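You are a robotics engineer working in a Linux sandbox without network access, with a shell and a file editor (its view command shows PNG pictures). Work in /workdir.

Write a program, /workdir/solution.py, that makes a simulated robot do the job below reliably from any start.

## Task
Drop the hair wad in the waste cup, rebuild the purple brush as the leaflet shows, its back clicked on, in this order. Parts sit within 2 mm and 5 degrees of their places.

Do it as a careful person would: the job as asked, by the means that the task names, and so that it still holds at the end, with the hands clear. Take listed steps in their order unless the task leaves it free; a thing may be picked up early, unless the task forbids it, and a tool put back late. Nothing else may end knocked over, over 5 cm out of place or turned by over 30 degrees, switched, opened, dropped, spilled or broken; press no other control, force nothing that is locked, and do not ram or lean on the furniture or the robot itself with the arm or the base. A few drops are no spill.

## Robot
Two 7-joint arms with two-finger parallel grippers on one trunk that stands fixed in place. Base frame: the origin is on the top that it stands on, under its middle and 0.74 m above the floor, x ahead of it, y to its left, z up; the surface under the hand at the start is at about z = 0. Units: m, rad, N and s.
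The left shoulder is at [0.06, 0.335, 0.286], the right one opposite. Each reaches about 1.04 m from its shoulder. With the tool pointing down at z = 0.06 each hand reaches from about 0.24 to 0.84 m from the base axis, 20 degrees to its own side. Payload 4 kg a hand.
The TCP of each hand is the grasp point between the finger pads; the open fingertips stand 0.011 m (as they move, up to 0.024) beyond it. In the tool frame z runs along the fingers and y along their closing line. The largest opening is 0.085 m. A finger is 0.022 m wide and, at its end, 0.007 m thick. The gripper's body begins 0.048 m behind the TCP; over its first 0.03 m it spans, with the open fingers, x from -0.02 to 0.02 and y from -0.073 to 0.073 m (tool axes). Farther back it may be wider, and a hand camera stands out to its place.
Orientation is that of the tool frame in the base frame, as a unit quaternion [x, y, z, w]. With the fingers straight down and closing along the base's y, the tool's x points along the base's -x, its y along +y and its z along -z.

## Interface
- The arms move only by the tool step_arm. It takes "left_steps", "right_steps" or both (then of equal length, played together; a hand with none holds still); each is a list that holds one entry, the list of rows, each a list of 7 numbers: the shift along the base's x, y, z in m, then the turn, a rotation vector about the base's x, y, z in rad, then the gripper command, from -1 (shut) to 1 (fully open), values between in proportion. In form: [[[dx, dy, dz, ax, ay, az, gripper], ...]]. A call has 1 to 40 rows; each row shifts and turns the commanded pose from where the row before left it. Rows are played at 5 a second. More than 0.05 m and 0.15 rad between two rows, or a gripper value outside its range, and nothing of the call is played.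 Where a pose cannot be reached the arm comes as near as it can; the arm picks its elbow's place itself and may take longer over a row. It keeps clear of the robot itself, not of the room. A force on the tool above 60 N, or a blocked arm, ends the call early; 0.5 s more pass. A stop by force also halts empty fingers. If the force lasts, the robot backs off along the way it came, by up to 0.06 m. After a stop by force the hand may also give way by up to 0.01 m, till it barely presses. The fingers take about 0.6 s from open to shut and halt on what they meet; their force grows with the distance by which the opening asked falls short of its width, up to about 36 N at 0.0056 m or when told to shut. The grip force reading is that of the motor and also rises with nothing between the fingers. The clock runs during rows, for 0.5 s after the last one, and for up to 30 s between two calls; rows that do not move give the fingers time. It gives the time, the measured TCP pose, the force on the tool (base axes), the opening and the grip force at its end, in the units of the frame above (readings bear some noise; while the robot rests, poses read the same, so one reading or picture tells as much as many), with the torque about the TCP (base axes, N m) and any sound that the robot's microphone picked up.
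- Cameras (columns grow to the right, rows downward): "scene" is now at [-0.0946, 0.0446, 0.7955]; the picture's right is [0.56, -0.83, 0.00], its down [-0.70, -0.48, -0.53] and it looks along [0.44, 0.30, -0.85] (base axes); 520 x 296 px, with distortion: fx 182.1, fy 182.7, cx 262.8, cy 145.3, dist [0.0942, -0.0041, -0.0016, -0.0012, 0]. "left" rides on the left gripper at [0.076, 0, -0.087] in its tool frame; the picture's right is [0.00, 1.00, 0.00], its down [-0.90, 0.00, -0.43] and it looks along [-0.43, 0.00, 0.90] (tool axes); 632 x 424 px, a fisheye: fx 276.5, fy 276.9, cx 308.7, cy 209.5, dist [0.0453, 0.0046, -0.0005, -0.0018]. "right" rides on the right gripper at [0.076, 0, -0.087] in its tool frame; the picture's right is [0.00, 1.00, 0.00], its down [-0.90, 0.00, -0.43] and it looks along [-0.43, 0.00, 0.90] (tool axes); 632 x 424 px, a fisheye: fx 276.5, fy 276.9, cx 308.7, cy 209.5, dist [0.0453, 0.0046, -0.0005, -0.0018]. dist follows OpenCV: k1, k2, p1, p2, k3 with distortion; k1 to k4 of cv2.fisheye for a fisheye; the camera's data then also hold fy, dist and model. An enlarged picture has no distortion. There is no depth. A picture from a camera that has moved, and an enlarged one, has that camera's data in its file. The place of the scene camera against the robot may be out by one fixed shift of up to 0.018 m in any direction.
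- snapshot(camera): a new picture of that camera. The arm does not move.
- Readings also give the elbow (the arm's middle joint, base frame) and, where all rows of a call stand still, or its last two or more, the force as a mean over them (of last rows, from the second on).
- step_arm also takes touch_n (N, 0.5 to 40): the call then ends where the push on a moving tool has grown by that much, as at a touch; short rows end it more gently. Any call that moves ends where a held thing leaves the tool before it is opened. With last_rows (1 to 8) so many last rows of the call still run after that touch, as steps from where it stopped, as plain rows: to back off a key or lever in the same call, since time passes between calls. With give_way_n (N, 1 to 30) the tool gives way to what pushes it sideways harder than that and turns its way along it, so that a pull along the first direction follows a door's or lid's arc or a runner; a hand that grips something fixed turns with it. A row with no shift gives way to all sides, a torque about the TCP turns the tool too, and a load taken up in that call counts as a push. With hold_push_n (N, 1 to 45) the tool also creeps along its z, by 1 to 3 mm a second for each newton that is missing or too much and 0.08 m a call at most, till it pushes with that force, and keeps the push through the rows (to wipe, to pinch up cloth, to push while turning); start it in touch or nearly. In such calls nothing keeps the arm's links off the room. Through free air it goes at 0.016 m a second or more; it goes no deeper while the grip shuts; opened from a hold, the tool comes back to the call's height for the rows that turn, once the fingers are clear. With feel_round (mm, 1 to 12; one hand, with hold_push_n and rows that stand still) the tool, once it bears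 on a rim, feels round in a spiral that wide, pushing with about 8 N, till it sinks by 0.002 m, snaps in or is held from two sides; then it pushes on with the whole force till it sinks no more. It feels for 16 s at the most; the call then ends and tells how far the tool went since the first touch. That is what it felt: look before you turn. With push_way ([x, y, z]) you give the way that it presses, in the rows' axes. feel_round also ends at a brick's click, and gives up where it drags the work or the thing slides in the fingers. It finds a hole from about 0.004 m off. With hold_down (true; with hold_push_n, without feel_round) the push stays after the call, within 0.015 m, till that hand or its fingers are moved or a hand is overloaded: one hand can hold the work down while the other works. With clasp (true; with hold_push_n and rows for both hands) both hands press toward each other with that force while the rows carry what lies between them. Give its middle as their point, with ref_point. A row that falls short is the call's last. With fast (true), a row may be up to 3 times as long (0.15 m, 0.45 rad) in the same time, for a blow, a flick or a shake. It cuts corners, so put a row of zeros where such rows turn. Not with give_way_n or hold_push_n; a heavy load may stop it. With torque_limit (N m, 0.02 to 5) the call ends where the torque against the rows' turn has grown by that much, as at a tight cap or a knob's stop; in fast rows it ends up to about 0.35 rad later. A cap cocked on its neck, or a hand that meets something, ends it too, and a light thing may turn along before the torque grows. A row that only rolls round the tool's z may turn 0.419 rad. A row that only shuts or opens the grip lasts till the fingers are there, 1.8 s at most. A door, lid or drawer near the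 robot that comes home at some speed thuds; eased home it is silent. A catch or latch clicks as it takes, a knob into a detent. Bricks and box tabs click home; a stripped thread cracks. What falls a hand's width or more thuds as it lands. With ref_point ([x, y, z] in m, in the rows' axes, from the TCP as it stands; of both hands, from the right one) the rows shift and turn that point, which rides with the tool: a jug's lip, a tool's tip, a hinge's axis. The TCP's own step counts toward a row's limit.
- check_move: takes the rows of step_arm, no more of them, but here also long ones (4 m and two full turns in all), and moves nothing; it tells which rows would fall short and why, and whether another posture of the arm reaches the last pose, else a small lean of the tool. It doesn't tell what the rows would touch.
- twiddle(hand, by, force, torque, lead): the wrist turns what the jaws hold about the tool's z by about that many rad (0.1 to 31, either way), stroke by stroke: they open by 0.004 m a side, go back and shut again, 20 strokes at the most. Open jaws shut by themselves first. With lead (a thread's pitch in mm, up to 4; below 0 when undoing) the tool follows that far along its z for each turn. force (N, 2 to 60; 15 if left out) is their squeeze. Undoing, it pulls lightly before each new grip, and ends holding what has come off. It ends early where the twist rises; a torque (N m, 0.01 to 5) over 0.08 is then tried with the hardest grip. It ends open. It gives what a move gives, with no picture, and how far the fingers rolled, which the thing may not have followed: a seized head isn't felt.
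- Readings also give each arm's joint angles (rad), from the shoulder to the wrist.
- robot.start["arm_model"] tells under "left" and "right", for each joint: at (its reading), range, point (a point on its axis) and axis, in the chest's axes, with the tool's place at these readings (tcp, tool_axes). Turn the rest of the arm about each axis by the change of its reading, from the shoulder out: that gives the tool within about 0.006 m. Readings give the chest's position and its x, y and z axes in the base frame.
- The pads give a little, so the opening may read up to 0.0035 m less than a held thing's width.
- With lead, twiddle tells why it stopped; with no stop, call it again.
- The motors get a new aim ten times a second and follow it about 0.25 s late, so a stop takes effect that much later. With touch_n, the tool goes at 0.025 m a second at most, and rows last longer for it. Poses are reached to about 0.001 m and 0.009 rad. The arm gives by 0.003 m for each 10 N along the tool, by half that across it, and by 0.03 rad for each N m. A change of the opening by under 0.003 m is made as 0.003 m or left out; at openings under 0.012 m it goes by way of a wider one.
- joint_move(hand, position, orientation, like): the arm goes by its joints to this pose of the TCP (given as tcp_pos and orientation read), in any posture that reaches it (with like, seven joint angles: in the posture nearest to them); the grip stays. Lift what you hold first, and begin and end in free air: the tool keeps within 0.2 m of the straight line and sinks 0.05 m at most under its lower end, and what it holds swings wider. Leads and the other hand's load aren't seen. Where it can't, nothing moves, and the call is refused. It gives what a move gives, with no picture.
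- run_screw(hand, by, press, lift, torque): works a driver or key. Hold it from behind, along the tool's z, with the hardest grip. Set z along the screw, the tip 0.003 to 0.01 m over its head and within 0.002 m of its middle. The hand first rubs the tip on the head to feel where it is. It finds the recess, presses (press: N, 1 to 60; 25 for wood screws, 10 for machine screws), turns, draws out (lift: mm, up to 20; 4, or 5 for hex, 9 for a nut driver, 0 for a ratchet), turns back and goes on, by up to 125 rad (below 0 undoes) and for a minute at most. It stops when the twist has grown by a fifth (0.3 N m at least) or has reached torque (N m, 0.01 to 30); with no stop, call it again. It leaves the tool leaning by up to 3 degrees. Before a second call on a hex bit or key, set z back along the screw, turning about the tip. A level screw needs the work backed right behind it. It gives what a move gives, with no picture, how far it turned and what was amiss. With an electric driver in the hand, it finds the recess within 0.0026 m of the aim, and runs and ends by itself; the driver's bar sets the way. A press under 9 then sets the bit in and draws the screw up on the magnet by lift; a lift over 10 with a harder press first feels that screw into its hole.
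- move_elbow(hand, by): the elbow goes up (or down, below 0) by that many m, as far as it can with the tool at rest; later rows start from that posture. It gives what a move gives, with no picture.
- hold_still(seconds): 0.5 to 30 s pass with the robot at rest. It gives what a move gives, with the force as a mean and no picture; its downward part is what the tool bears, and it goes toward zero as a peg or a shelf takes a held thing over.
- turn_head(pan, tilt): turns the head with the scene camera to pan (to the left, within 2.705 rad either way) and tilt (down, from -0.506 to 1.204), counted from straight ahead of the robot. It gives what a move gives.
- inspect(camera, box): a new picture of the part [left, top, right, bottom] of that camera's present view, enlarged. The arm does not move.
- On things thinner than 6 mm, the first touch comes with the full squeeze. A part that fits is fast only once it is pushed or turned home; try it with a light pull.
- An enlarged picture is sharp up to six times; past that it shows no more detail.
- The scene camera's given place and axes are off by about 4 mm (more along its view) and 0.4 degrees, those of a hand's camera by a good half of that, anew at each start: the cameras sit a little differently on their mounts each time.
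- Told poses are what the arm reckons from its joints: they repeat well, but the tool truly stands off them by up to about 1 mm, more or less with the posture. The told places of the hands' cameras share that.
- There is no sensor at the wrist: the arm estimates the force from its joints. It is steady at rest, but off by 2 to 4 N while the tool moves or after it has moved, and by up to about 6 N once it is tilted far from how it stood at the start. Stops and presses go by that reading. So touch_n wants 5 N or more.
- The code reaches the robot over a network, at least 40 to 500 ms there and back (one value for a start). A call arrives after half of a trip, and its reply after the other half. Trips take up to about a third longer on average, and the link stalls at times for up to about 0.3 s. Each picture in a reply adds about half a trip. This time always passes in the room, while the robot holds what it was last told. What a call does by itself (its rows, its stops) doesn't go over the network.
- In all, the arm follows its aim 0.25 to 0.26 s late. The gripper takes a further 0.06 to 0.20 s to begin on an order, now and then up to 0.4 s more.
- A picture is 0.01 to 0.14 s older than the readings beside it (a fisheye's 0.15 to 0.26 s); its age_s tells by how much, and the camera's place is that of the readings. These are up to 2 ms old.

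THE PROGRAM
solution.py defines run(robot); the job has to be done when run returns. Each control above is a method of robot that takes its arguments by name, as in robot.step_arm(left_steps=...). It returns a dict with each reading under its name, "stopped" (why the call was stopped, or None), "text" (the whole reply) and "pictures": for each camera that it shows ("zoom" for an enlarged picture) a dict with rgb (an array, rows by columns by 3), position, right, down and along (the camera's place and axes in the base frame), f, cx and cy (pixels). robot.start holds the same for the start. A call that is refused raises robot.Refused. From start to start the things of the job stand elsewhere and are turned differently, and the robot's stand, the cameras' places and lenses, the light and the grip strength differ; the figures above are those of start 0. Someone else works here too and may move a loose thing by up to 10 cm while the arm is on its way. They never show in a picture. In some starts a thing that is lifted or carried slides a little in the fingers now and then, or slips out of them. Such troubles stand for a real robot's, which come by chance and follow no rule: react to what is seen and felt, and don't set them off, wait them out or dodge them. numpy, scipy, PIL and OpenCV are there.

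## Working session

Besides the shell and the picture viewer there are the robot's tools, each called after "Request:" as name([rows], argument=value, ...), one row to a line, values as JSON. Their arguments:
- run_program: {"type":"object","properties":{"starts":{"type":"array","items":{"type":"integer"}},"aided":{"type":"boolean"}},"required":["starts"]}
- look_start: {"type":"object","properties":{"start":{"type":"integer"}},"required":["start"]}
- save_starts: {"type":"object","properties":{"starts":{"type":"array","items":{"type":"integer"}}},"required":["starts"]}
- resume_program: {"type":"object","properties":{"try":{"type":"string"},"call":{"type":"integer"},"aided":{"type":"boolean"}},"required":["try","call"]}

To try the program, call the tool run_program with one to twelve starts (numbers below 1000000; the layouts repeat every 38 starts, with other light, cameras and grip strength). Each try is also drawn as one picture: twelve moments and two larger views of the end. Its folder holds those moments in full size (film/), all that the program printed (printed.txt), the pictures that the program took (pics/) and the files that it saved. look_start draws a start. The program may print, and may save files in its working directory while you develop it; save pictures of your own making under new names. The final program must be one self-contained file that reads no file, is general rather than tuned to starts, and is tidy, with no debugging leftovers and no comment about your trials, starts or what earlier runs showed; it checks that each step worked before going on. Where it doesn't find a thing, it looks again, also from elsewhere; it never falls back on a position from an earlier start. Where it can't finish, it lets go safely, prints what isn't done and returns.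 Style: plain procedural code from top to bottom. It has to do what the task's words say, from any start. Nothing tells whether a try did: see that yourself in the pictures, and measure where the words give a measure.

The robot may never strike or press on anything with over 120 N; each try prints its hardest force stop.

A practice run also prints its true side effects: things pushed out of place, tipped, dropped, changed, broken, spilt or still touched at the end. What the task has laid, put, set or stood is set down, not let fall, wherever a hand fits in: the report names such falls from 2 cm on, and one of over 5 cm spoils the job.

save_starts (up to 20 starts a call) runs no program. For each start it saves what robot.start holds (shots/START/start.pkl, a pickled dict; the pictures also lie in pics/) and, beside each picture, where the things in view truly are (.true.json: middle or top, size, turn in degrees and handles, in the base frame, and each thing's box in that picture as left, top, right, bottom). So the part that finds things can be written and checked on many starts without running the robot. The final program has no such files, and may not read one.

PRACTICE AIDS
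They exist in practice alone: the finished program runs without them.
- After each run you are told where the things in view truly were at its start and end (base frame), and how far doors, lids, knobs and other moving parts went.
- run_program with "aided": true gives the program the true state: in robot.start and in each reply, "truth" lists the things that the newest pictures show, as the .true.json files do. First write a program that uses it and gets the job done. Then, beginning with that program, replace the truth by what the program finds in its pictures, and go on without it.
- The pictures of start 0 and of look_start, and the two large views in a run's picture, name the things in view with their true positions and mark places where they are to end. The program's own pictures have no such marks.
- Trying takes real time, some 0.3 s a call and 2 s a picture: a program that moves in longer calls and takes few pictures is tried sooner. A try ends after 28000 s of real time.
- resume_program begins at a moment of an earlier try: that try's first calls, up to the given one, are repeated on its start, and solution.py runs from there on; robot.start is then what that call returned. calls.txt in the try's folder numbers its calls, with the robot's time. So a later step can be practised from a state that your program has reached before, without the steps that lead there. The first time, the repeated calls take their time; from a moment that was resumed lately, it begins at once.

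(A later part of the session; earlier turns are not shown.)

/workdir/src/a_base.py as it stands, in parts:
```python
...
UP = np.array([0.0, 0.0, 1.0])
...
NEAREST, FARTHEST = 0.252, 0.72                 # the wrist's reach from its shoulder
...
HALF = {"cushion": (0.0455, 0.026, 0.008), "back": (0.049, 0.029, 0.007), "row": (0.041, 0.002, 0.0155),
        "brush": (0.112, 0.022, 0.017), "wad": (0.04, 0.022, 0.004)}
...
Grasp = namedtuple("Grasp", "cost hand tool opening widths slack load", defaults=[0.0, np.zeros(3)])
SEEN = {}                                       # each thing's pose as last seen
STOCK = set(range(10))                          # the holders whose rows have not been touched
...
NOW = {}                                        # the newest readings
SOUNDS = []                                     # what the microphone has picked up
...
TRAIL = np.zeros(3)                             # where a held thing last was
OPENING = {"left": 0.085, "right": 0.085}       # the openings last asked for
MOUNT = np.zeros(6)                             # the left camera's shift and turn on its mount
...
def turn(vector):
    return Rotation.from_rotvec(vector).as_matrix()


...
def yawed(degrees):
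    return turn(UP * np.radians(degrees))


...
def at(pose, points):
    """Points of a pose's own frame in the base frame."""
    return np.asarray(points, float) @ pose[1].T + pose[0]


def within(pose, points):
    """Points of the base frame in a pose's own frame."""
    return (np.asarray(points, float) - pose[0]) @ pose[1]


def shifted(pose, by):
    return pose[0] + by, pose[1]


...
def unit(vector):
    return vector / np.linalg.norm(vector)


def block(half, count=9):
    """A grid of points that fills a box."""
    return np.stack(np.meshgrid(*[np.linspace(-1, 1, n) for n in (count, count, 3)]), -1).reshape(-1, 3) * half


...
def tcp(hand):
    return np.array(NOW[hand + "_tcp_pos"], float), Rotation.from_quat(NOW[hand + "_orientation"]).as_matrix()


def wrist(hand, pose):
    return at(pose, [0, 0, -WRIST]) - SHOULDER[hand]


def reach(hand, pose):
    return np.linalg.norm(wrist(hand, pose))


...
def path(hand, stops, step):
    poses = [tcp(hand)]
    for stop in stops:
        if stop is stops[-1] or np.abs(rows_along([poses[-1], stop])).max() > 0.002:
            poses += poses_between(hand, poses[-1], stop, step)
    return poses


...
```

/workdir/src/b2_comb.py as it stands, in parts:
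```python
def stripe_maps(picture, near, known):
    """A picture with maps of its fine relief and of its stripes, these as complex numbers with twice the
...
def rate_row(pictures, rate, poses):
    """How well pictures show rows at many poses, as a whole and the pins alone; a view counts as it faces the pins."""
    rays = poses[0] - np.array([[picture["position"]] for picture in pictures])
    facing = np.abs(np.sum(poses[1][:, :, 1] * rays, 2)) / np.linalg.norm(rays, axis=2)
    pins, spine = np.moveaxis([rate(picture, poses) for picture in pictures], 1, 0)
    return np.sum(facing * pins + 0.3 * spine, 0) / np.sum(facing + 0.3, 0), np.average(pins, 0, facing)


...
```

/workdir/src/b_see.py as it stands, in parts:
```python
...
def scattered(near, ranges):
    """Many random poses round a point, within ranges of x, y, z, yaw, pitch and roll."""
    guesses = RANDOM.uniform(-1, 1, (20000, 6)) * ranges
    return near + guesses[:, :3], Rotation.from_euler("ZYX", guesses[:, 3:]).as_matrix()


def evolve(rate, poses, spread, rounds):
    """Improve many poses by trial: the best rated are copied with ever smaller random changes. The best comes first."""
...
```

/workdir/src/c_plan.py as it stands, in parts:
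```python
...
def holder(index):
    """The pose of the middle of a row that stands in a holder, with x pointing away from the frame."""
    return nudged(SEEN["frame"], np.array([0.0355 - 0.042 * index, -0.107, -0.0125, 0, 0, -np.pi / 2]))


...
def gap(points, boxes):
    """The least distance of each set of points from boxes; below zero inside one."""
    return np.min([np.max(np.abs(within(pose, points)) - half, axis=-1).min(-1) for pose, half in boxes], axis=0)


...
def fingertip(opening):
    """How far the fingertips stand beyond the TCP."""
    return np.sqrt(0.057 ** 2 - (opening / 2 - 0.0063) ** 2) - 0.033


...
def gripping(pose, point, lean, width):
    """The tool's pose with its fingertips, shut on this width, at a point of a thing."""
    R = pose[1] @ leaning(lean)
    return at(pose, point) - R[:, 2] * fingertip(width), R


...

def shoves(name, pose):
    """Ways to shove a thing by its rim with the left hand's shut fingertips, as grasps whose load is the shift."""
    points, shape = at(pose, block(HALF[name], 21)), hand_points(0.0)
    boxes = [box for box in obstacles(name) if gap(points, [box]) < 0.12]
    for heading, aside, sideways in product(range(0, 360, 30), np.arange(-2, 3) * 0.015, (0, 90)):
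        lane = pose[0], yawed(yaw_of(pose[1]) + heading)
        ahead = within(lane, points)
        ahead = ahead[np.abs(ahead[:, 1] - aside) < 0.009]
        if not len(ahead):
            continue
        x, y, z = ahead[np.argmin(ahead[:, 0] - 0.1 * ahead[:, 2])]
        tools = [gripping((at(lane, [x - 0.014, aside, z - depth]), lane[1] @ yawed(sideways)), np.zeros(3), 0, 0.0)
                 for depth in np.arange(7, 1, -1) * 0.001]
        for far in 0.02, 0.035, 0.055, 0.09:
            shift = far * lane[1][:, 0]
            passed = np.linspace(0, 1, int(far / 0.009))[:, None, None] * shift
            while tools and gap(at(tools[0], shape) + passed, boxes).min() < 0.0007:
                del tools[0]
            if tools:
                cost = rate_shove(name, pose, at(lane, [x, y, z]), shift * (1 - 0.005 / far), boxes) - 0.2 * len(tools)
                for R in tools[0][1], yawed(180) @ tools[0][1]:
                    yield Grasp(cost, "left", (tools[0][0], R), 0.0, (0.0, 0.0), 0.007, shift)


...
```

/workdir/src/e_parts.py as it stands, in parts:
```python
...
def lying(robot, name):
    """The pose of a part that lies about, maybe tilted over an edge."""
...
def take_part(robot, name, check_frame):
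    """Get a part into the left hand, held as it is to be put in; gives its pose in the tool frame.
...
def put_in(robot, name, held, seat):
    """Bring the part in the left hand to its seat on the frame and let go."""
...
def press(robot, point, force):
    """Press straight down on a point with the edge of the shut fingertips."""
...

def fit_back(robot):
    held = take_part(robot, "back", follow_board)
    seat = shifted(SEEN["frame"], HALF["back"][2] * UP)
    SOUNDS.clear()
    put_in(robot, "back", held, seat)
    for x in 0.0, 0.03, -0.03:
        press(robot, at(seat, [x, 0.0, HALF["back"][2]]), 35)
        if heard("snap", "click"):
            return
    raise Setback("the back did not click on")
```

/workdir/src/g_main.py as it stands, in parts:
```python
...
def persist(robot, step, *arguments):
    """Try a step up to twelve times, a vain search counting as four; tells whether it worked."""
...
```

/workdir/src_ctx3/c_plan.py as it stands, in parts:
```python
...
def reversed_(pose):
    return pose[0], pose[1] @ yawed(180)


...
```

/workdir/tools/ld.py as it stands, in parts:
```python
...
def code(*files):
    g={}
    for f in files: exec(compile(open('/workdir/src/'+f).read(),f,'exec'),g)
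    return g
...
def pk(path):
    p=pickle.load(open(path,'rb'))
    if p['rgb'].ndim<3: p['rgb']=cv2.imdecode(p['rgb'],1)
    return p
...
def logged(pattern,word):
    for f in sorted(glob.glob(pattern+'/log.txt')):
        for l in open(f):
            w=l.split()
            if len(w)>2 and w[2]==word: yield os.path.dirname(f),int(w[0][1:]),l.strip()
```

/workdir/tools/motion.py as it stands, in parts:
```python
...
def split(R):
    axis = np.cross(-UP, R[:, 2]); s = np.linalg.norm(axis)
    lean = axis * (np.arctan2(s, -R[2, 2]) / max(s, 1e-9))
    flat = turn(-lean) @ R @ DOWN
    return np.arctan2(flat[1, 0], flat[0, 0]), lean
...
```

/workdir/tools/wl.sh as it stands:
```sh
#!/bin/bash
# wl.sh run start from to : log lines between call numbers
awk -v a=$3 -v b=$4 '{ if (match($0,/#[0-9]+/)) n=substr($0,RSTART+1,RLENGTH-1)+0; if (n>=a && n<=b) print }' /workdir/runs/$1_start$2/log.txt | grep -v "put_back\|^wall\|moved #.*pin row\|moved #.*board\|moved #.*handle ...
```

```bash
cd /workdir; tools/wl.sh 044 28 60 200; echo; echo ======; tools/wl.sh 044 31 60 200
```

```text
#60 t108 sink True
   moved #66 red brush cushion [0.206, 0.519, 0.08] [0.295, 0.52, 0.04] 90.0 0
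#66 t114 fit cushion [296.4 519.5 40.9] y89.8 t0.6 share 0.89 guess [296.0 519.8 40.0] y89.9 t0.0 T[([295, 520, 40], 90.0, 0)]
#66 t114 fit cushion [296.4 519.3 40.1] y89.8 t0.0 share 0.87 guess [296.0 519.8 40.0] y89.9 t0.0 T[([295, 520, 40], 90.0, 0)]
#66 t114 cushion_sits True
#66 t114 fit_cushion None
#70 t121 spine_at [403.0 555.0 27.5] y-0.1 t0.0 T([402, 555, 27], 0.0, 0)
#74 t127 close_on left [408.3 553.9 61.0] y-0.1 t167.8 w0.0036 cost 0.0 q[-0.4  0.7  0.1]
#76 t0 INJECT row 5 [301.1 520.1 105.4] y-0.1 t168.2
#76 SETBACK in fit_row the row slipped out 
#81 t137 fit cushion [296.3 519.4 40.2] y89.8 t0.0 share 0.88 guess [296.4 519.3 40.1] y89.8 t0.0 T[([295, 520, 40], 90.0, 0)]
#81 t137 follow_board None
#85 t142 count_rows 0000000000 [([385, 515, 40], 0.0, 14)]
#88 t147 free_spot [0.475 0.019 0.   ]
#101 t167 loose_row None near [0.3  0.52] T[([385, 515, 40], 0.0, 14)]
#115 t208 loose_row None near [0.3  0.57] T[([385, 515, 40], 0.0, 14)]
#128 t241 loose_row None near [0.3  0.46] T[([385, 515, 40], 0.0, 14)]
#141 t277 loose_row None near [0.42 0.57] T[([385, 515, 40], 0.0, 14)]
#154 t314 loose_row None near [0.42 0.46] T[([385, 515, 40], 0.0, 14)]
#167 t346 loose_row None near [0.3  0.35] T[([385, 515, 40], 0.0, 14)]
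#181 t381 loose_row None near [0.42 0.35] T[([385, 515, 40], 0.0, 14)]
#194 t414 loose_row None near [0.3  0.24] T[([385, 515, 40], 0.0, 14)]

======
   moved #62 red brush cushion [0.206, 0.371, 0.135] [0.295, 0.371, 0.04] -90.0 0
#62 t116 fit cushion [294.8 371.0 40.1] y90.2 t0.2 share 0.93 guess [295.1 370.8 39.9] y90.0 t0.0 T[([295, 371, 40], -90.0, 0)]
#62 t116 fit cushion [294.8 370.9 39.9] y90.2 t0.0 share 0.89 guess [295.1 370.8 39.9] y90.0 t0.0 T[([295, 371, 40], -90.0, 0)]
#62 t116 cushion_sits True
#62 t116 fit_cushion None
#66 t123 spine_at [402.1 405.8 27.4] y-0.0 t0.0 T([402, 405, 27], 0.0, 0)
#70 t130 close_on left [406.7 405.4 61.1] y-0.2 t167.8 w0.0035 cost 0.0 q[-0.   0.6  0.2]
#73 t0 INJECT row 8 [282.5 374.8 104.8] y71.1 t170.0
#74 SETBACK in fit_row injected 
#79 t142 fit cushion [294.9 371.1 39.9] y90.2 t0.0 share 0.93 guess [294.8 370.9 39.9] y90.2 t0.0 T[([295, 371, 40], -90.0, 0)]
#79 t142 follow_board None
#83 t147 count_rows 0000000000 [([224, 384, 11], 72.0, 107)]
#86 t153 free_spot [ 0.475 -0.129  0.   ]
#99 t173 loose_row [222. 385.  11.] x[0.31 0.94 0.1 ] z[-0.9   0.33 -0.28] near [0.28 0.37] T[([224, 384, 11], 72.0, 107)]
#100 t173 best_grasp row of 936: ('left', 5.3, '[205.3 390.5 12.9] y-16.6 t149.9', 0.08)
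#105 SETBACK in close_on the left hand missed its grip [(101, 0.1327, 0.0853, 0.2496, 0.0853, False), (102, 0.0483, 0.0853, 0.2497, 0.0853, False), (103, 0.0243, 0.0853, 0.2496, 0.0853, True)]
#105 SETBACK in fit_row the left hand missed its grip 
#109 t197 fit cushion [294.9 371.0 40.0] y90.2 t0.0 share 0.93 guess [294.8 370.9 39.9] y90.2 t0.0 T[([295, 371, 40], -90.0, 0)]
#109 t197 follow_board None
#113 t202 count_rows 0000000000 [([223, 384, 11], 72.0, 107)]
#116 t207 free_spot [ 0.475 -0.129  0.   ]
  #120 elbow left [-1.581, 0.187, -1.332, 2.47, 0.304, 0.651, 2.452]
#130 t231 loose_row [223. 384.  11.] x[-0.32 -0.94 -0.1 ] z[-0.89  0.33 -0.3 ] near [0.22 0.38] T[([223, 384, 11], 72.0, 107)]
#130 t231 best_grasp row of 624: None
#130 t231 best_grasp row of 0: None
#130 t231 shove [0. 0. 0.]
#130 SETBACK in fit_row no room to grip the row where it lay 
#134 t241 fit cushion [294.9 370.7 40.0] y90.2 t0.0 share 0.93 guess [294.8 370.9 39.9] y90.2 t0.0 T[([295, 371, 40], -90.0, 0)]
#134 t241 follow_board None
#138 t246 count_rows 0000000000 [([223, 384, 11], 72.0, 107)]
#142 t254 free_spot [ 0.475 -0.129  0.   ]
#155 t275 loose_row [223. 384.  10.] x[-0.31 -0.95 -0.09] z[-0.9   0.33 -0.3 ] near [0.22 0.38] T[([223, 384, 11], 72.0, 107)]
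#155 t275 best_grasp row of 624: None
#155 t275 best_grasp row of 0: None
#155 t275 shove [0. 0. 0.]
#155 SETBACK in fit_row no room to grip the row where it lay 
#159 t285 fit cushion [294.9 371.0 40.0] y90.2 t0.0 share 0.89 guess [294.8 370.9 39.9] y90.2 t0.0 T[([295, 371, 40], -90.0, 0)]
#159 t285 follow_board None
#163 t290 count_rows 0000000000 [([223, 384, 11], 72.0, 107)]
#166 t296 free_spot [ 0.475 -0.129  0.   ]
  #170 elbow left [-1.532, 0.14, -1.241, 2.473, 0.223, 0.632, 2.555]
#180 t320 loose_row [223. 384.  11.] x[0.32 0.94 0.1 ] z[-0.89  0.33 -0.3 ] near [0.22 0.38] T[([223, 384, 11], 72.0, 107)]
#180 t320 best_grasp row of 624: None
#180 t320 best_grasp row of 0: None
#180 t320 shove [0. 0. 0.]
#180 SETBACK in fit_row no room to grip the row where it lay 
#184 t331 fit cushion [294.9 371.3 39.9] y90.1 t0.0 share 0.95 guess [294.8 370.9 39.9] y90.2 t0.0 T[([295, 371, 40], -90.0, 0)]
#184 t331 follow_board None
#188 t335 count_rows 0000000000 [([223, 384, 11], 72.0, 107)]
#192 t343 free_spot [ 0.475 -0.129  0.   ]
  #196 elbow left [-1.546, 0.169, -1.288, 2.475, 0.281, 0.637, 2.477]
```

```bash
cd /workdir; python3 tools/t18.py 044_start28:101 044_start28:141 044_start31:99; cat src/b2_comb.py; grep -n "def " src/b_see.py
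```

```text
def stripe_maps(picture, near, known):
    """A picture with maps of its fine relief and of its stripes, these as complex numbers with twice the
    angle across them. The stripes of known things, given as (corners, direction), are left out."""
    millimetre = 0.001 * picture["f"] / np.linalg.norm(near - picture["position"])
    light = np.log(picture["rgb"].min(2) + 8.0)
    fine, coarse, broad = [gaussian_filter(light, size * millimetre) for size in (0.3, 0.8, 2.5)]
    slope = (np.gradient(fine - coarse, axis=1) + 1j * np.gradient(fine - coarse, axis=0)) * millimetre
    stripes = gaussian_filter(slope ** 2 / (np.abs(slope) ** 2 + 0.0006), millimetre)
    for corners, direction in known:
        if within(camera_pose(picture), corners)[:, 2].min() > 0.05:
            area = cv2.fillConvexPoly(np.zeros(light.shape), cv2.convexHull(np.int32(project(picture, corners))), 1)
            u, v = project(picture, corners.mean(0) + 0.001 * direction) - project(picture, corners.mean(0))
            stripes[(area > 0) & (np.abs(np.angle(stripes / (v - 1j * u) ** 2)) < 0.8)] = 0
    return dict(picture, relief=np.tanh(6 * (fine - broad)), stripes=stripes)


def rate_stripes(picture, poses):
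    """How well a picture's stripes agree with the pins, and with the spine, of rows at many poses."""
    def agreement(points, axis):
        across = (project(picture, poses[0] + 0.001 * poses[1][:, :, axis]) - project(picture, poses[0])) @ [1j, -1]
        return (mean_at(picture, "stripes", poses, points) * np.exp(-2j * np.angle(across))).real

    pins = agreement(grid(np.linspace(-0.036, 0.036, 8), (-0.0125, -0.0015, 0.0095)), 2)
    beyond = agreement(np.r_[grid((-0.042, 0.042), (-0.005, 0.005)), grid(np.linspace(-0.03, 0.03, 4), [-0.0185])], 2)
    return pins - 0.3 * np.maximum(beyond, 0), agreement(grid(np.linspace(-0.038, 0.038, 8), [0.015]), 0)


def rate_relief(picture, poses):
    """How much lighter a picture is on the pins, and on the spine, of rows at many poses than beside them."""
    places, heights = np.arange(-10, 11) * 0.0037, (-0.0135, -0.0025, 0.0085)
    pins, gaps, beyond, spine = [mean_at(picture, "relief", poses, points) for points in (
        grid(places, heights), grid(places[1:] - 0.00185, heights),
        np.r_[grid(places, [-0.017]), grid((-0.0407, 0.0407), (-0.01, -0.005, 0.0, 0.005))],
        grid(np.linspace(-0.04, 0.04, 12), [0.014]))]
    return (pins - gaps) / 2 - 0.3 * np.maximum(beyond, 0), spine


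def rate_row(pictures, rate, poses):
    """How well pictures show rows at many poses, as a whole and the pins alone; a view counts as it faces the pins."""
    rays = poses[0] - np.array([[picture["position"]] for picture in pictures])
    facing = np.abs(np.sum(poses[1][:, :, 1] * rays, 2)) / np.linalg.norm(rays, axis=2)
    pins, spine = np.moveaxis([rate(picture, poses) for picture in pictures], 1, 0)
    return np.sum(facing * pins + 0.3 * spine, 0) / np.sum(facing + 0.3, 0), np.average(pins, 0, facing)


def row_on_cushion(pictures):
    """The pose of the middle of a pin row that lies flat on top of the cushion, or None."""
    maps = [stripe_maps(picture, SEEN["frame"][0], []) for picture in pictures]
    places, turns = scattered(SEEN["frame"][0] + 0.0095 * UP, [0.03, 0.045, 0.0, np.pi, 0.0, 0.0])
    poses = evolve(lambda poses: rate_row(maps, rate_relief, poses)[0], (places, turns @ turn([1.53, 0, 0])),
                   [0.004, 0.0005, 0.004, 0.02, 0.04, 0.02], 14)
    return (poses[0][0], poses[1][0]) if rate_row(maps, rate_relief, poses)[1][0] > 0.55 else None


def loose_row(pictures, near):
    """The pose of the middle of a pin row that lies any way round within 8 cm of a point, or None.
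    The rows that stand in their holders or sit in the cushion don't count."""
    stock = [(holder(index), HALF["row"]) for index in STOCK]
    known = [(at(pose, block((0.041, 0.002, 0.009), 2) + 0.0065 * UP), UP) for pose, _ in stock]
    known.append((at(SEEN["frame"], block((0.049, 0.029, 0.004), 2) + 0.004 * UP), SEEN["frame"][1][:, 0]))
    for _ in range(3):
        maps = [stripe_maps(picture, near, known) for picture in pictures]
        poses = scattered(near, [0.08, 0.08, 0.025, np.pi, 0.3, np.pi])
        for rate, spread, rounds in ((rate_stripes, [0.012, 0.008, 0.008, 0.5, 0.2, 0.2], 16),
                                     (rate_relief, [0.003, 0.001, 0.001, 0.06, 0.03, 0.03], 12)):
            poses = evolve(lambda poses: rate_row(maps, rate, poses)[0], poses, spread, rounds)
        pose = poses[0][0], poses[1][0]
        if rate_row(maps, rate_relief, poses)[1][0] > 0.12 and all(gap(pose[0][None], [box]) > 0.003 for box in stock):
            return pose
        known.append((at(pose, block((0.045, 0.003, 0.019), 2)), pose[1][:, 2]))
    return None


3:def camera_pose(picture):
8:def project(picture, points):
18:def colours(picture, pixels):
24:def in_view(picture, pixels):
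33:def look(robot):
38:def look_closely(robot, points):
53:def ramp(value, low, high):
57:def tangle(image):
65:def tint_map(picture, tint):
86:def slab(x, y, half_length, half_width, middle=0.0):
90:def pattern(name, x, y):
106:def match(picture, name, centre, span, yaws, step):
131:def search(picture, name, near, span):
153:def scattered(near, ranges):
159:def evolve(rate, poses, spread, rounds):
169:def mean_at(picture, name, poses, points):
175:def rate_box(pictures, half, poses):
185:def loose_box(pictures, name, near):
195:def outline(rings, eye, sides=(0, 1, 2, 3), hole=False):
210:def edges_of(name, eye, opening):
224:def edge_tint(name, rgb):
231:def trace(picture, name, pose, edges, span):
255:def softened(misfits, span):
260:def fit(pictures, name, guess, doubt, spans=(0.008, 0.004, 0.002, 0.001), mount_doubt=1e-6):
274:        def misfits(values):
288:def greyness(rgb):
294:def sampled(picture, pose, x, y):
300:def spine_at(picture, pose):
312:def bar_end(picture, point, half, way):
327:def fit_ends(picture, guess):
```

View /workdir/view/a.png

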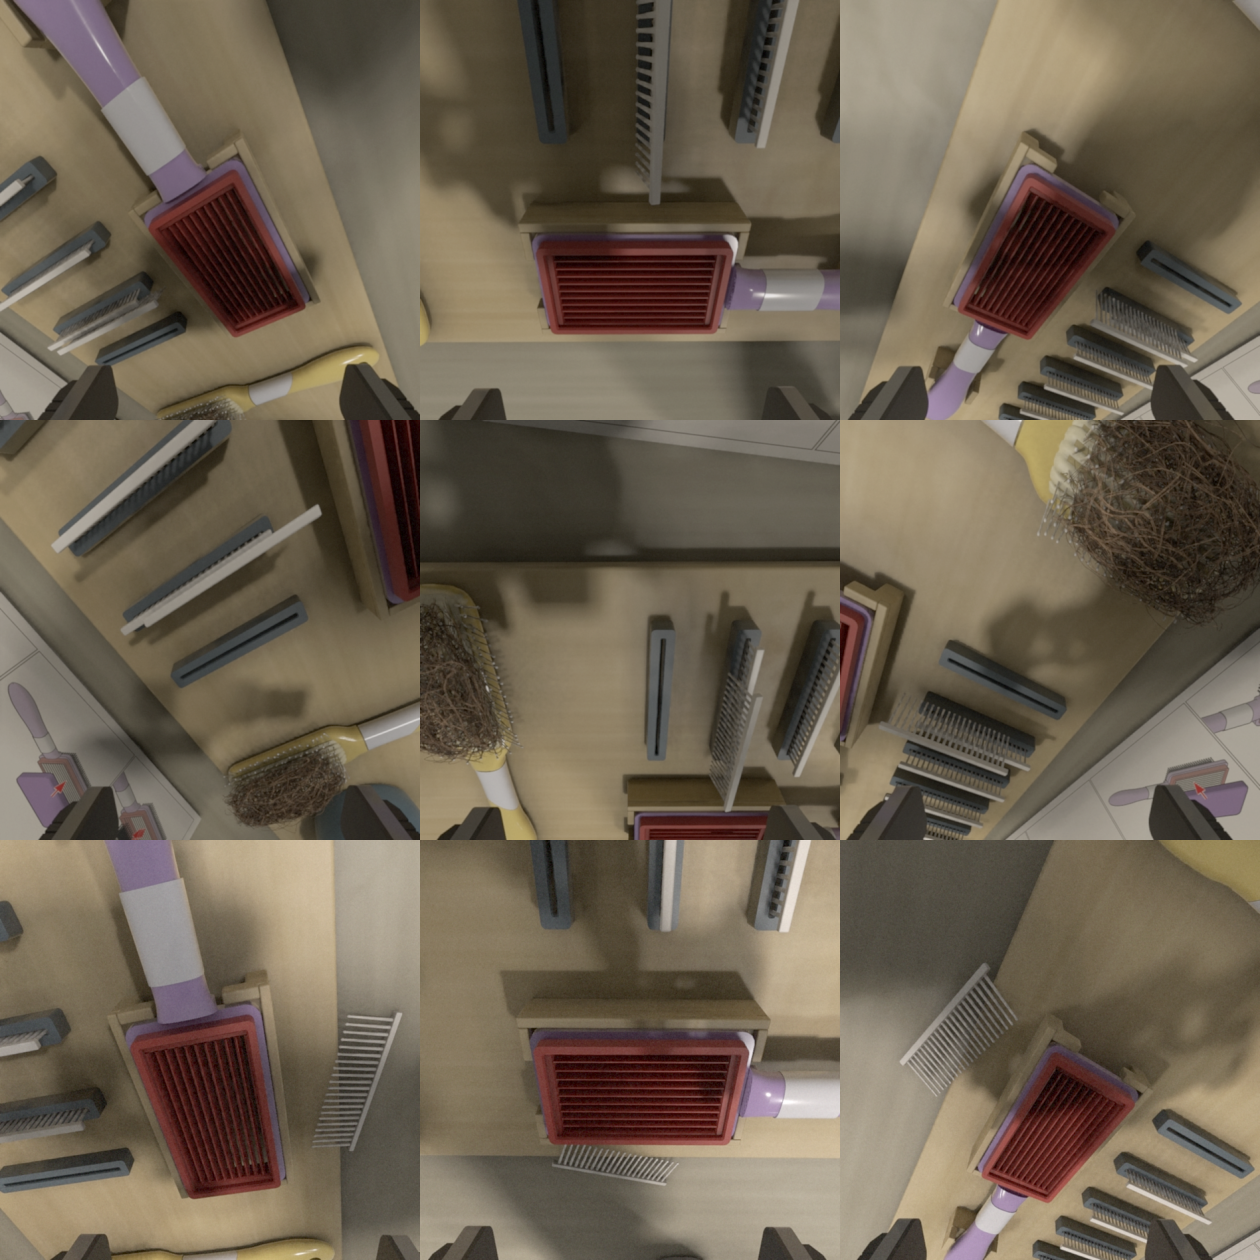

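```bash
cd /workdir; cat tools/ld.py; cat src/xc.py src/xd.py src/xb.py; ls tools; ls runs/044_start28 | head -30
```

```text
import sys, json, glob, pickle, os
import numpy as np, cv2
def load(path, hand=None):
    p=json.load(open(path[:-4]+'.json')); p={k:(np.array(v) if isinstance(v,list) else v) for k,v in p.items()}
    p['rgb']=cv2.imread(path)[...,::-1].copy(); p['hand']=hand or ('right' if 'right' in os.path.basename(path) else 'left')
    return p
def code(*files):
    g={}
    for f in files: exec(compile(open('/workdir/src/'+f).read(),f,'exec'),g)
    return g
def bright(rgb,g=0.65): return (255*(rgb/255.)**g).astype(np.uint8)[...,::-1].copy()
def tile(ims,cols,name='/workdir/view/a.png',w=None):
    if w: ims=[cv2.resize(i,(w,int(i.shape[0]*w/i.shape[1])),interpolation=cv2.INTER_AREA) for i in ims]
    H=max(i.shape[0] for i in ims); W=max(i.shape[1] for i in ims)
    ims=[np.pad(i if i.ndim==3 else np.dstack([i]*3),((0,H-i.shape[0]),(0,W-i.shape[1]),(0,0))) for i in ims]
    while len(ims)%cols: ims.append(ims[0]*0)
    cv2.imwrite(name,np.vstack([np.hstack(ims[i:i+cols]) for i in range(0,len(ims),cols)]))
def pk(path):
    p=pickle.load(open(path,'rb'))
    if p['rgb'].ndim<3: p['rgb']=cv2.imdecode(p['rgb'],1)
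    return p
def tr(p,key): return [(np.array(t['centre']),t.get('yaw'),t.get('tilt')) for k,v in p['truth'].items() if key in k for t in v if 'centre' in t]
def logged(pattern,word):
    for f in sorted(glob.glob(pattern+'/log.txt')):
        for l in open(f):
            w=l.split()
            if len(w)>2 and w[2]==word: yield os.path.dirname(f),int(w[0][1:]),l.strip()
def run(robot):
    NOW.update(robot.start); cover=np.zeros(10); r=seed(robot)
    ok=persist(robot,get_ready) and persist(robot,fit_cushion)
    res=[]
    for index in range(3):
        if not ok: break
        PLAN['row',COUNT.get('row',0)+1]=r.uniform(0.2,1.0)
        k=r.integers(index,10)
        if index>=1: HOLD[index],HOLD[k]=HOLD[k],HOLD[index]; log('holder',k)
        ok=persist(robot,fit_row,index,cover); res.append(ok)
    persist(robot,clear_hands); print('ok',res)
HOLD=list(range(10)); _holder=holder
def holder(index): return _holder(HOLD[index])
def run(robot):
    NOW.update(robot.start); home=[]; r=seed(robot)
    PLAN['w',1]=r.uniform(0.05,0.7)
    k=r.integers(1,3); PLAN['brush',k]=r.uniform(0.1,0.6)
    log(PLAN)
    ok=persist(robot,get_ready) and persist(robot,strip_brush,home) and persist(robot,bin_wad) and persist(robot,return_brush,home)
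    persist(robot,clear_hands); print('ok',ok)
def run(robot):
    NOW.update(robot.start); cover=np.zeros(10); r=seed(robot)
    PLAN['cushion',1]=r.uniform(0.1,0.95)
    PLAN['back',1]=r.uniform(0.1,0.95)
    log(PLAN)
    ok=persist(robot,get_ready) and persist(robot,fit_cushion)
    for index in range(2):
        if not ok: break
        PLAN['row',COUNT.get('row',0)+1]=r.uniform(0.2,1.0)
        k=r.integers(1,10)
        if index==1: HOLD[1],HOLD[k]=HOLD[k],HOLD[1]; log('holder',k)
        ok=persist(robot,fit_row,index,cover)
    ok2='cushion' in SEEN and persist(robot,fit_back)
    persist(robot,clear_hands); print('ok',ok,ok2)
HOLD=list(range(10)); _holder=holder
def holder(index): return _holder(HOLD[index])
build.sh
cal1.py
cal2.py
cat.py
col.py
e1.py
e2.py
e3.py
e4.py
e5.py
e6.py
e7.py
ed.py
explib.py
final_042.py
kin.py
ld.py
leaf.py
mock.py
mont.py
motion.py
names.py
rect.py
rl.sh
t1.py
t10.py
t11.py
t12.py
t13.py
t14.py
t15.py
t16.py
t17.py
t18.py
t19.py
t2.py
t20.py
t21.py
t22.py
t23.py
t24.py
t25.py
t26.py
t27.py
t28.py
t29.py
t3.py
t30.py
t31.py
t4.py
t5.py
t6.py
t7.py
t8.py
t9.py
toy.py
verify.py
vis.py
wb.py
wl.sh
calls.txt
film
film.png
log.txt
p007.pkl
p011.pkl
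p014.pkl
p017.pkl
p020.pkl
p023.pkl
p026.pkl
p031.pkl
p033.pkl
p037.pkl
p040.pkl
p043.pkl
p046.pkl
p055.pkl
p066.pkl
p070.pkl
p081.pkl
p085.pkl
p088.pkl
p093.pkl
p097.pkl
p101.pkl
p106.pkl
p110.pkl
p115.pkl
p120.pkl
```

```bash
cd /workdir; cp -r src src_ctx10; cat > tools/t32.py <<'E'
import sys; sys.path.insert(0,'/workdir/tools')
from ld import *
g=code('a_base.py','b_see.py','b2_comb.py','c_plan.py','d_wad.py','e_parts.py','f_rows.py'); globals().update({k:v for k,v in g.items() if k[0]!='_'})
d='runs/044_start28'
for _,n,l in logged(d,'loose_row'):
    if n>160: break
    fs=[f for f in sorted(glob.glob(d+'/p*.pkl')) if int(os.path.basename(f)[1:-4])<=n][-3:]
    ps=[pk(f) for f in fs]; p=ps[-1]
    SEEN.clear(); SEEN.update(p['seen']); STOCK.clear(); STOCK.update(p['stock']); MOUNT[:]=p['mount']
    near=np.r_[[float(x) for x in l.split('near [')[1].split(']')[0].split()],0.025]
    stock = [(holder(index), HALF["row"]) for index in STOCK]
    known = [(at(pose, block((0.041, 0.002, 0.009), 2) + 0.0065 * UP), UP) for pose, _ in stock]
    known.append((at(SEEN["frame"], block((0.049, 0.029, 0.004), 2) + 0.004 * UP), SEEN["frame"][1][:, 0]))
    print(l[:150])
    for _ in range(3):
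        maps = [stripe_maps(picture, near, known) for picture in ps]
        poses = scattered(near, [0.08, 0.08, 0.025, np.pi, 0.3, np.pi])
        for rate, spread, rounds in ((rate_stripes, [0.012, 0.008, 0.008, 0.5, 0.2, 0.2], 16),(rate_relief, [0.003, 0.001, 0.001, 0.06, 0.03, 0.03], 12)):
            poses = evolve(lambda poses: rate_row(maps, rate, poses)[0], poses, spread, rounds)
        pose = poses[0][0], poses[1][0]
        print('   ',np.round(pose[0]*1000),np.round(pose[1][:,0],2),np.round(pose[1][:,2],2),np.round(rate_row(maps, rate_relief, poses)[1][0],2),round(min(gap(pose[0][None], [box]) for box in stock),4))
        known.append((at(pose, block((0.045, 0.003, 0.019), 2)), pose[1][:, 2]))
E
python3 tools/t32.py; grep -n "loose_row\|no room\|not found" runs/044_start28/log.txt | cut -c1-170 | tail -40
```

```text
#101 t167 loose_row None near [0.3  0.52] T[([385, 515, 40], 0.0, 14)]
    [401. 555.  12.] [-1.    0.    0.01] [ 0.01 -0.23  0.97] -0.02 0.0403
    [401. 555.  11.] [ 1.   -0.   -0.01] [ 0.01 -0.18  0.98] -0.05 0.0396
    [404. 554.  38.] [ 0.98 -0.05 -0.18] [-0.17  0.2  -0.97] -0.02 0.0388
#115 t208 loose_row None near [0.3  0.57] T[([385, 515, 40], 0.0, 14)]
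    [401. 556.  11.] [ 1.    0.02 -0.03] [0.03 0.07 1.  ] -0.01 0.0411
    [399. 551.  10.] [-0.98 -0.05  0.18] [0.17 0.12 0.98] -0.01 0.0359
    [401. 550.  12.] [-1.    0.01  0.01] [0.01 0.11 0.99] 0.0 0.0353
#128 t241 loose_row None near [0.3  0.46] T[([385, 515, 40], 0.0, 14)]
    [386. 517.  42.] [-1.    0.01 -0.  ] [-0.01 -0.33  0.95] 0.2 0.0014
    [228. 445.  -3.] [ 0.  1. -0.] [0.25 0.   0.97] -0.02 0.1333
    [404. 471.  28.] [-1.    0.01  0.  ] [-0.   -0.08  1.  ] 0.26 -0.0019
#141 t277 loose_row None near [0.42 0.57] T[([385, 515, 40], 0.0, 14)]
    [504. 525.  18.] [-0.1 -1.   0. ] [ 0.59 -0.06 -0.8 ] -0.01 0.06
    [402. 551.   4.] [-0.93  0.15  0.32] [0.34 0.1  0.94] -0.0 0.0362
    [501. 539.  23.] [-0.11 -0.99  0.01] [ 0.59 -0.08 -0.8 ] -0.01 0.0573
#154 t314 loose_row None near [0.42 0.46] T[([385, 515, 40], 0.0, 14)]
    [498. 459.  18.] [-0.1  -1.    0.01] [ 0.56 -0.06 -0.82] -0.01 0.0543
    [406. 509.   1.] [-1.   -0.01  0.01] [ 0.02 -0.3   0.95] 0.03 0.0112
    [410. 551.  31.] [-0.93 -0.04  0.36] [-0.34  0.43 -0.84] -0.01 0.0362
60:#330 t741 loose_row None near [0.41 0.02] T[([385, 515, 40], 0.0, 14)]
61:#343 t778 loose_row None near [0.29 0.02] T[([385, 515, 40], 0.0, 14)]
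62:#356 t808 loose_row None near [0.42 0.35] T[([385, 515, 40], 0.0, 14)]
63:#369 t843 loose_row None near [0.3  0.35] T[([385, 515, 40], 0.0, 14)]
64:#383 t880 loose_row None near [0.42 0.46] T[([385, 515, 40], 0.0, 14)]
65:#396 t913 loose_row None near [0.3  0.46] T[([385, 515, 40], 0.0, 14)]
66:#409 t955 loose_row None near [0.42 0.57] T[([385, 515, 40], 0.0, 14)]
67:#422 t988 loose_row None near [0.3  0.57] T[([385, 515, 40], 0.0, 14)]
68:#422 SETBACK in fit_row not found: a pin row 
74:#446 t1034 loose_row None near [0.39 0.16] T[([385, 515, 40], 0.0, 14)]
75:#459 t1069 loose_row [401. 172.  23.] x[ 1.    0.   -0.02] z[-0.02 -0.12 -0.99] near [0.42 0.13] T[([385, 515, 40], 0.0, 14)]
79:#459 SETBACK in fit_row no room to grip the row where it lay 
85:#485 t1122 loose_row None near [0.4  0.17] T[([385, 515, 40], 0.0, 14)]
86:#498 t1156 loose_row None near [0.42 0.13] T[([385, 515, 40], 0.0, 14)]
87:#511 t1190 loose_row None near [0.42 0.24] T[([385, 515, 40], 0.0, 14)]
88:#524 t1224 loose_row None near [0.3  0.13] T[([385, 515, 40], 0.0, 14)]
89:#538 t1262 loose_row None near [0.3  0.24] T[([385, 515, 40], 0.0, 14)]
90:#552 t1299 loose_row None near [0.41 0.02] T[([385, 515, 40], 0.0, 14)]
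91:#565 t1336 loose_row None near [0.42 0.35] T[([385, 515, 40], 0.0, 14)]
92:#579 t1378 loose_row None near [0.29 0.02] T[([385, 515, 40], 0.0, 14)]
93:#592 t1410 loose_row None near [0.3  0.35] T[([385, 515, 40], 0.0, 14)]
94:#606 t1445 loose_row None near [0.42 0.46] T[([385, 515, 40], 0.0, 14)]
95:#619 t1481 loose_row None near [0.3  0.46] T[([385, 515, 40], 0.0, 14)]
96:#632 t1521 loose_row None near [0.42 0.57] T[([385, 515, 40], 0.0, 14)]
97:#646 t1559 loose_row None near [0.3  0.57] T[([385, 515, 40], 0.0, 14)]
98:#646 SETBACK in fit_row not found: a pin row 
104:#670 t1608 loose_row None near [0.4  0.17] T[([385, 515, 40], 0.0, 14)]
105:#683 t1644 loose_row None near [0.42 0.13] T[([385, 515, 40], 0.0, 14)]
106:#696 t1680 loose_row None near [0.42 0.24] T[([385, 515, 40], 0.0, 14)]
107:#709 t1716 loose_row None near [0.3  0.13] T[([385, 515, 40], 0.0, 14)]
108:#722 t1748 loose_row None near [0.3  0.24] T[([385, 515, 40], 0.0, 14)]
109:#735 t1785 loose_row None near [0.41 0.02] T[([385, 515, 40], 0.0, 14)]
110:#748 t1818 loose_row None near [0.42 0.35] T[([385, 515, 40], 0.0, 14)]
111:#761 t1854 loose_row None near [0.29 0.02] T[([385, 515, 40], 0.0, 14)]
112:#774 t1885 loose_row None near [0.3  0.35] T[([385, 515, 40], 0.0, 14)]
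113:#787 t1920 loose_row None near [0.42 0.46] T[([385, 515, 40], 0.0, 14)]
114:#800 t1952 loose_row None near [0.3  0.46] T[([385, 515, 40], 0.0, 14)]
115:#814 t1992 loose_row None near [0.42 0.57] T[([385, 515, 40], 0.0, 14)]
116:#827 t2027 loose_row None near [0.3  0.57] T[([385, 515, 40], 0.0, 14)]
117:#827 SETBACK in fit_row not found: a pin row 
```

```bash
cd /workdir; cat tools/ed.py; cat > /tmp/e1.py <<'E'
import sys; sys.path.insert(0,'/workdir/tools')
def sub(f,a,b):
    p='/workdir/src/'+f; s=open(p).read(); assert s.count(a)==1,(f,a,s.count(a)); open(p,'w').write(s.replace(a,b))
sub('b2_comb.py','''    stock = [(holder(index), HALF["row"]) for index in STOCK]
    known = [(at(pose, block((0.041, 0.002, 0.009), 2) + 0.0065 * UP), UP) for pose, _ in stock]
''','''    stock = [(shifted(holder(index), -0.005 * UP), (0.044, 0.006, 0.012)) for index in STOCK]
    known = [(at(holder(index), block((0.041, 0.002, 0.009), 2) + 0.0065 * UP), UP) for index in STOCK]
''')
sub('b2_comb.py','all(gap(pose[0][None], [box]) > 0.003 for box in stock)','all(gap(pose[0][None], [box]) > 0 for box in stock)')
sub('c_plan.py','''def shoves(name, pose):
''','''def poking(point, heading):
    """The left tool's pose with its shut fingertips' lowest edge at a point, leaning as far as its wrist needs."""
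    upright = gripping((point, heading), np.zeros(3), 0, 0.0)
    for lean in np.radians(np.arange(0, 45, 5)):
        R = turn(lean * unit(np.cross(UP, wrist("left", upright)))) @ upright[1]
        tool = point + 0.011 * abs(R[2, 0]) * UP + 0.007 * abs(R[2, 1]) * UP - fingertip(0.0) * R[:, 2], R
        if reach("left", tool) > NEAREST + 0.025:
            break
    return tool


def shoves(name, pose):
''')
sub('c_plan.py','''        tools = [gripping((at(lane, [x - 0.014, aside, z - depth]), lane[1] @ yawed(sideways)), np.zeros(3), 0, 0.0)
                 for depth in np.arange(7, 1, -1) * 0.001]
''','''        touching = poking(at(lane, [x - 0.014, aside, z]), lane[1] @ yawed(sideways))
        tools = [shifted(touching, -depth * UP) for depth in np.arange(7, 1, -1) * 0.001]
''')
sub('c_plan.py','''                for R in tools[0][1], yawed(180) @ tools[0][1]:
                    yield Grasp(cost, "left", (tools[0][0], R), 0.0, (0.0, 0.0), 0.007, shift)
''','''                for tool in tools[0], reversed_(tools[0]):
                    yield Grasp(cost, "left", tool, 0.0, (0.0, 0.0), 0.007, shift)
''')
sub('e_parts.py','''def fit_back(robot):
    held = take_part(robot, "back", follow_board)
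    seat = shifted(SEEN["frame"], HALF["back"][2] * UP)
    SOUNDS.clear()
    put_in(robot, "back", held, seat)
    for x in 0.0, 0.03, -0.03:
        press(robot, at(seat, [x, 0.0, HALF["back"][2]]), 35)
''','''def back_seat():
    return shifted(SEEN["frame"], HALF["back"][2] * UP)


def back_sits(robot):
    """Whether the back has been laid on the frame, and is seen to lie squarely on it."""
    if "back" not in SEEN or np.linalg.norm(SEEN["back"][0] - back_seat()[0]) > 0.01:
        return False
    corners = within(back_seat(), at(lying(robot, "back"), block(HALF["back"], 2)))
    return np.all(np.abs(np.abs(corners) - np.abs(block(HALF["back"], 2))) < [0.0015, 0.0015, 0.004])


def fit_back(robot):
    if not back_sits(robot):
        held = take_part(robot, "back", follow_board)
        SOUNDS.clear()
        put_in(robot, "back", held, back_seat())
    for x, force in (0.0, 35), (0.03, 35), (-0.03, 35), (0.0, 40):
        press(robot, at(back_seat(), [x, 0.0, HALF["back"][2]]), force)
''')
E
python3 /tmp/e1.py; tools/build.sh g_main.py; grep -n "" runs/044_start31/calls.txt | sed -n '125,135p' | cut -c1-160; grep -n "" runs/044_start28/calls.txt | sed -n '74,80p' | cut -c1-160;  grep -n "" runs/044_start11/calls.txt | sed -n '452,459p' | cut -c1-160
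```

```text
def sub(f,a,b):
    s=open('/workdir/src/'+f).read(); assert s.count(a)==1,(f,a,s.count(a)); open('/workdir/src/'+f,'w').write(s.replace(a,b))
def cut(f,a,b,new):
    s=open('/workdir/src/'+f).read(); assert s.count(a)==1,(f,a,s.count(a)); i=s.index(a); j=s.index(b,i+1) if b else len(s); open('/workdir/src/'+f,'w').write(s[:i]+new+s[j:])
125:125 225.3 s step_arm
126:126 225.6 s inspect
127:127 226.1 s check_move
128:128 230.3 s step_arm
129:129 231.2 s step_arm
130:130 231.6 s inspect
131:131 238.2 s step_arm
132:132 239.8 s step_arm
133:133 240.8 s step_arm
134:134 241.1 s inspect
135:135 243.0 s step_arm
74:74 126.7 s step_arm
75:75 129.0 s step_arm
76:76 130.1 s step_arm
77:77 131.0 s step_arm
78:78 132.5 s step_arm
79:79 136.2 s step_arm
80:80 137.1 s step_arm
452:452 747.9 s step_arm
453:453 748.8 s step_arm
454:454 750.7 s step_arm
455:455 752.2 s step_arm
456:456 753.5 s step_arm
457:457 753.7 s check_move
458:458 755.4 s step_arm
459:459 756.2 s step_arm
```

```bash
cd /workdir; cat > tools/mkres.py <<'E'
import sys; sys.path.insert(0,'/workdir/tools')
from ld import *
d,n,steps=sys.argv[1],int(sys.argv[2]),sys.argv[3]
f=[f for f in sorted(glob.glob(f'runs/{d}/p*.pkl')) if int(os.path.basename(f)[1:-4])<=n][-1]; p=pk(f)
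extra=sys.argv[4] if len(sys.argv)>4 else 'pass'
open('/workdir/src/xr.py','w').write(f'''

def run(robot):
    NOW.update(robot.start)
    SEEN.update({{k:(np.array(a),np.array(b)) for k,(a,b) in {({k:(v[0].tolist(),v[1].tolist()) for k,v in p['seen'].items()})!r}.items()}})
    STOCK.clear(); STOCK.update({p['stock']!r}); MOUNT[:]={p['mount'].tolist()!r}; TRAIL[:]=tcp('left')[0]
    OPENING['left']=min(0.085,NOW['left_gripper_width'])
    {extra}
    print([persist(robot,*s) for s in {steps}]); persist(robot,clear_hands)
''')
E
python3 tools/mkres.py 044_start31 130 "[(fit_row,0),(fit_row,1)]" "TRAIL[:]=[0.223,0.384,0.01]"; tools/build.sh g_main.py xr.py dev.py
```

```text
(no output)
```

Request:
resume_program(try="044_start31", call=130, aided=true)

```text
start 31: the program crashed; ended at 235 s after 3 calls; force stops 0; side effects: none; picture: runs/045_start31/film.png
truly, at the start (base frame, m): hair wad middle [0.423, 0.515, 0.051], turned 0.0 degrees; waste cup top [0.38, 0.623, 0.016], turned -90.0 degrees; red brush cushion middle [0.26, 0.128, 0.02], turned 161.0 degrees; pin row middle [0.402, 0.405, 0.027], turned 0.0 degrees; pin row middle [0.402, 0.363, 0.027], turned 0.0 degrees; pin row middle [0.402, 0.321, 0.027], turned 0.0 degrees; pin row middle [0.402, 0.279, 0.027], turned 0.0 degrees; pin row middle [0.402, 0.237, 0.027], turned 0.0 degrees; pin row middle [0.402, 0.195, 0.027], turned 0.0 degrees; pin row middle [0.402, 0.153, 0.027], turned 0.0 degrees; pin row middle [0.402, 0.111, 0.027], turned 0.0 degrees; pin row middle [0.402, 0.069, 0.027], turned 0.0 degrees; pin row middle [0.402, 0.027, 0.027], turned 0.0 degrees; purple brush back middle [0.28, 0.029, 0.019], turned -165.0 degrees; brush leaflet middle [0.64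, 0.444, 0.133], turned -90.0 degrees; hairbrush middle [0.35, 0.515, 0.029], turned 0.0 degrees
truly, at the end (base frame, m): hair wad middle [0.423, 0.515, 0.051], turned 0.0 degrees; waste cup top [0.38, 0.623, 0.016], turned -90.0 degrees; red brush cushion middle [0.295, 0.371, 0.04], turned -90.0 degrees; pin row middle [0.223, 0.384, 0.011], turned 72.0 degrees; pin row middle [0.402, 0.363, 0.027], turned 0.0 degrees; pin row middle [0.402, 0.321, 0.027], turned 0.0 degrees; pin row middle [0.402, 0.279, 0.027], turned 0.0 degrees; pin row middle [0.402, 0.237, 0.027], turned 0.0 degrees; pin row middle [0.402, 0.195, 0.027], turned 0.0 degrees; pin row middle [0.402, 0.153, 0.027], turned 0.0 degrees; pin row middle [0.402, 0.111, 0.027], turned 0.0 degrees; pin row middle [0.402, 0.069, 0.027], turned 0.0 degrees; pin row middle [0.402, 0.027, 0.027], turned 0.0 degrees; purple brush back middle [0.28, 0.029, 0.019], turned -165.0 degrees; purple brush handle middle [0.295, 0.306, 0.043], turned -90.0 degrees; brush board middle [0.35, 0.325, 0.023], turned -90.0 degrees
Traceback (most recent call last):
  File "solution.py", line 1719, in run
    try: _run(SPY)
         ~~~~^^^^^
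  File "solution.py", line 1640, in run
    print([persist(robot,*s) for s in [(fit_row,0),(fit_row,1)]]); persist(robot,clear_hands)
           ~~~~~~~^^^^^^^^^^
  File "solution.py", line 1602, in persist
    step(robot, *arguments)
    ~~~~^^^^^^^^^^^^^^^^^^^
  File "solution.py", line 1681, in g
    try: r=f(*a,**k)
           ~^^^^^^^^
  File "solution.py", line 1573, in fit_row
    follow_board(robot)
    ~~~~~~~~~~~~^^^^^^^
  File "solution.py", line 1681, in g
    try: r=f(*a,**k)
           ~^^^^^^^^
  File "solution.py", line 1383, in follow_board
    after, _, share = fit([look_at_frame(robot)], "cushion", before, [0.01, 0.01, 0.0002, 0.001, 0.001, 0.03],
                           ~~~~~~~~~~~~~^^^^^^^
  File "solution.py", line 1360, in look_at_frame
    return look_closely(robot, at(SEEN["frame"], block((0.06, 0.04, 0.008))))
  File "solution.py", line 1681, in g
    try: r=f(*a,**k)
           ~^^^^^^^^
  File "solution.py", line 293, in look_closely
    first = robot.start["pictures"]["left"]
            ~~~~~~~~~~~~~~~~~~~~~~~^^^^^^^^
KeyError: 'left'
```

```bash
cd /workdir; sed -n 30,52p src/b_see.py
```

```text
    return inside


def look(robot):
    play(robot, "left", [np.zeros(6)])
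    return dict(robot.snapshot(camera="left")["pictures"]["left"])


def look_closely(robot, points):
    """An enlarged picture round these points."""
    play(robot, "left", [np.zeros(6)])
    first = robot.start["pictures"]["left"]
    then = np.array(robot.start["left_tcp_pos"]), Rotation.from_quat(robot.start["left_orientation"]).as_matrix()
    pixels = project(first, at(then, within(tcp("left"), points)))
    size = np.array(first["rgb"].shape[1::-1])
    half = np.clip(np.ptp(pixels, axis=0).max() / 2 + 14, 53, size[1] / 2 - 1)
    middle = np.clip((pixels.min(0) + pixels.max(0)) / 2, half, size - half)
    box = [int(v) for v in np.r_[middle - half, middle + half]]
    return dict(robot.inspect(camera="left", box=box)["pictures"]["zoom"])


# ---------------------------------------------------------------- finding things
```

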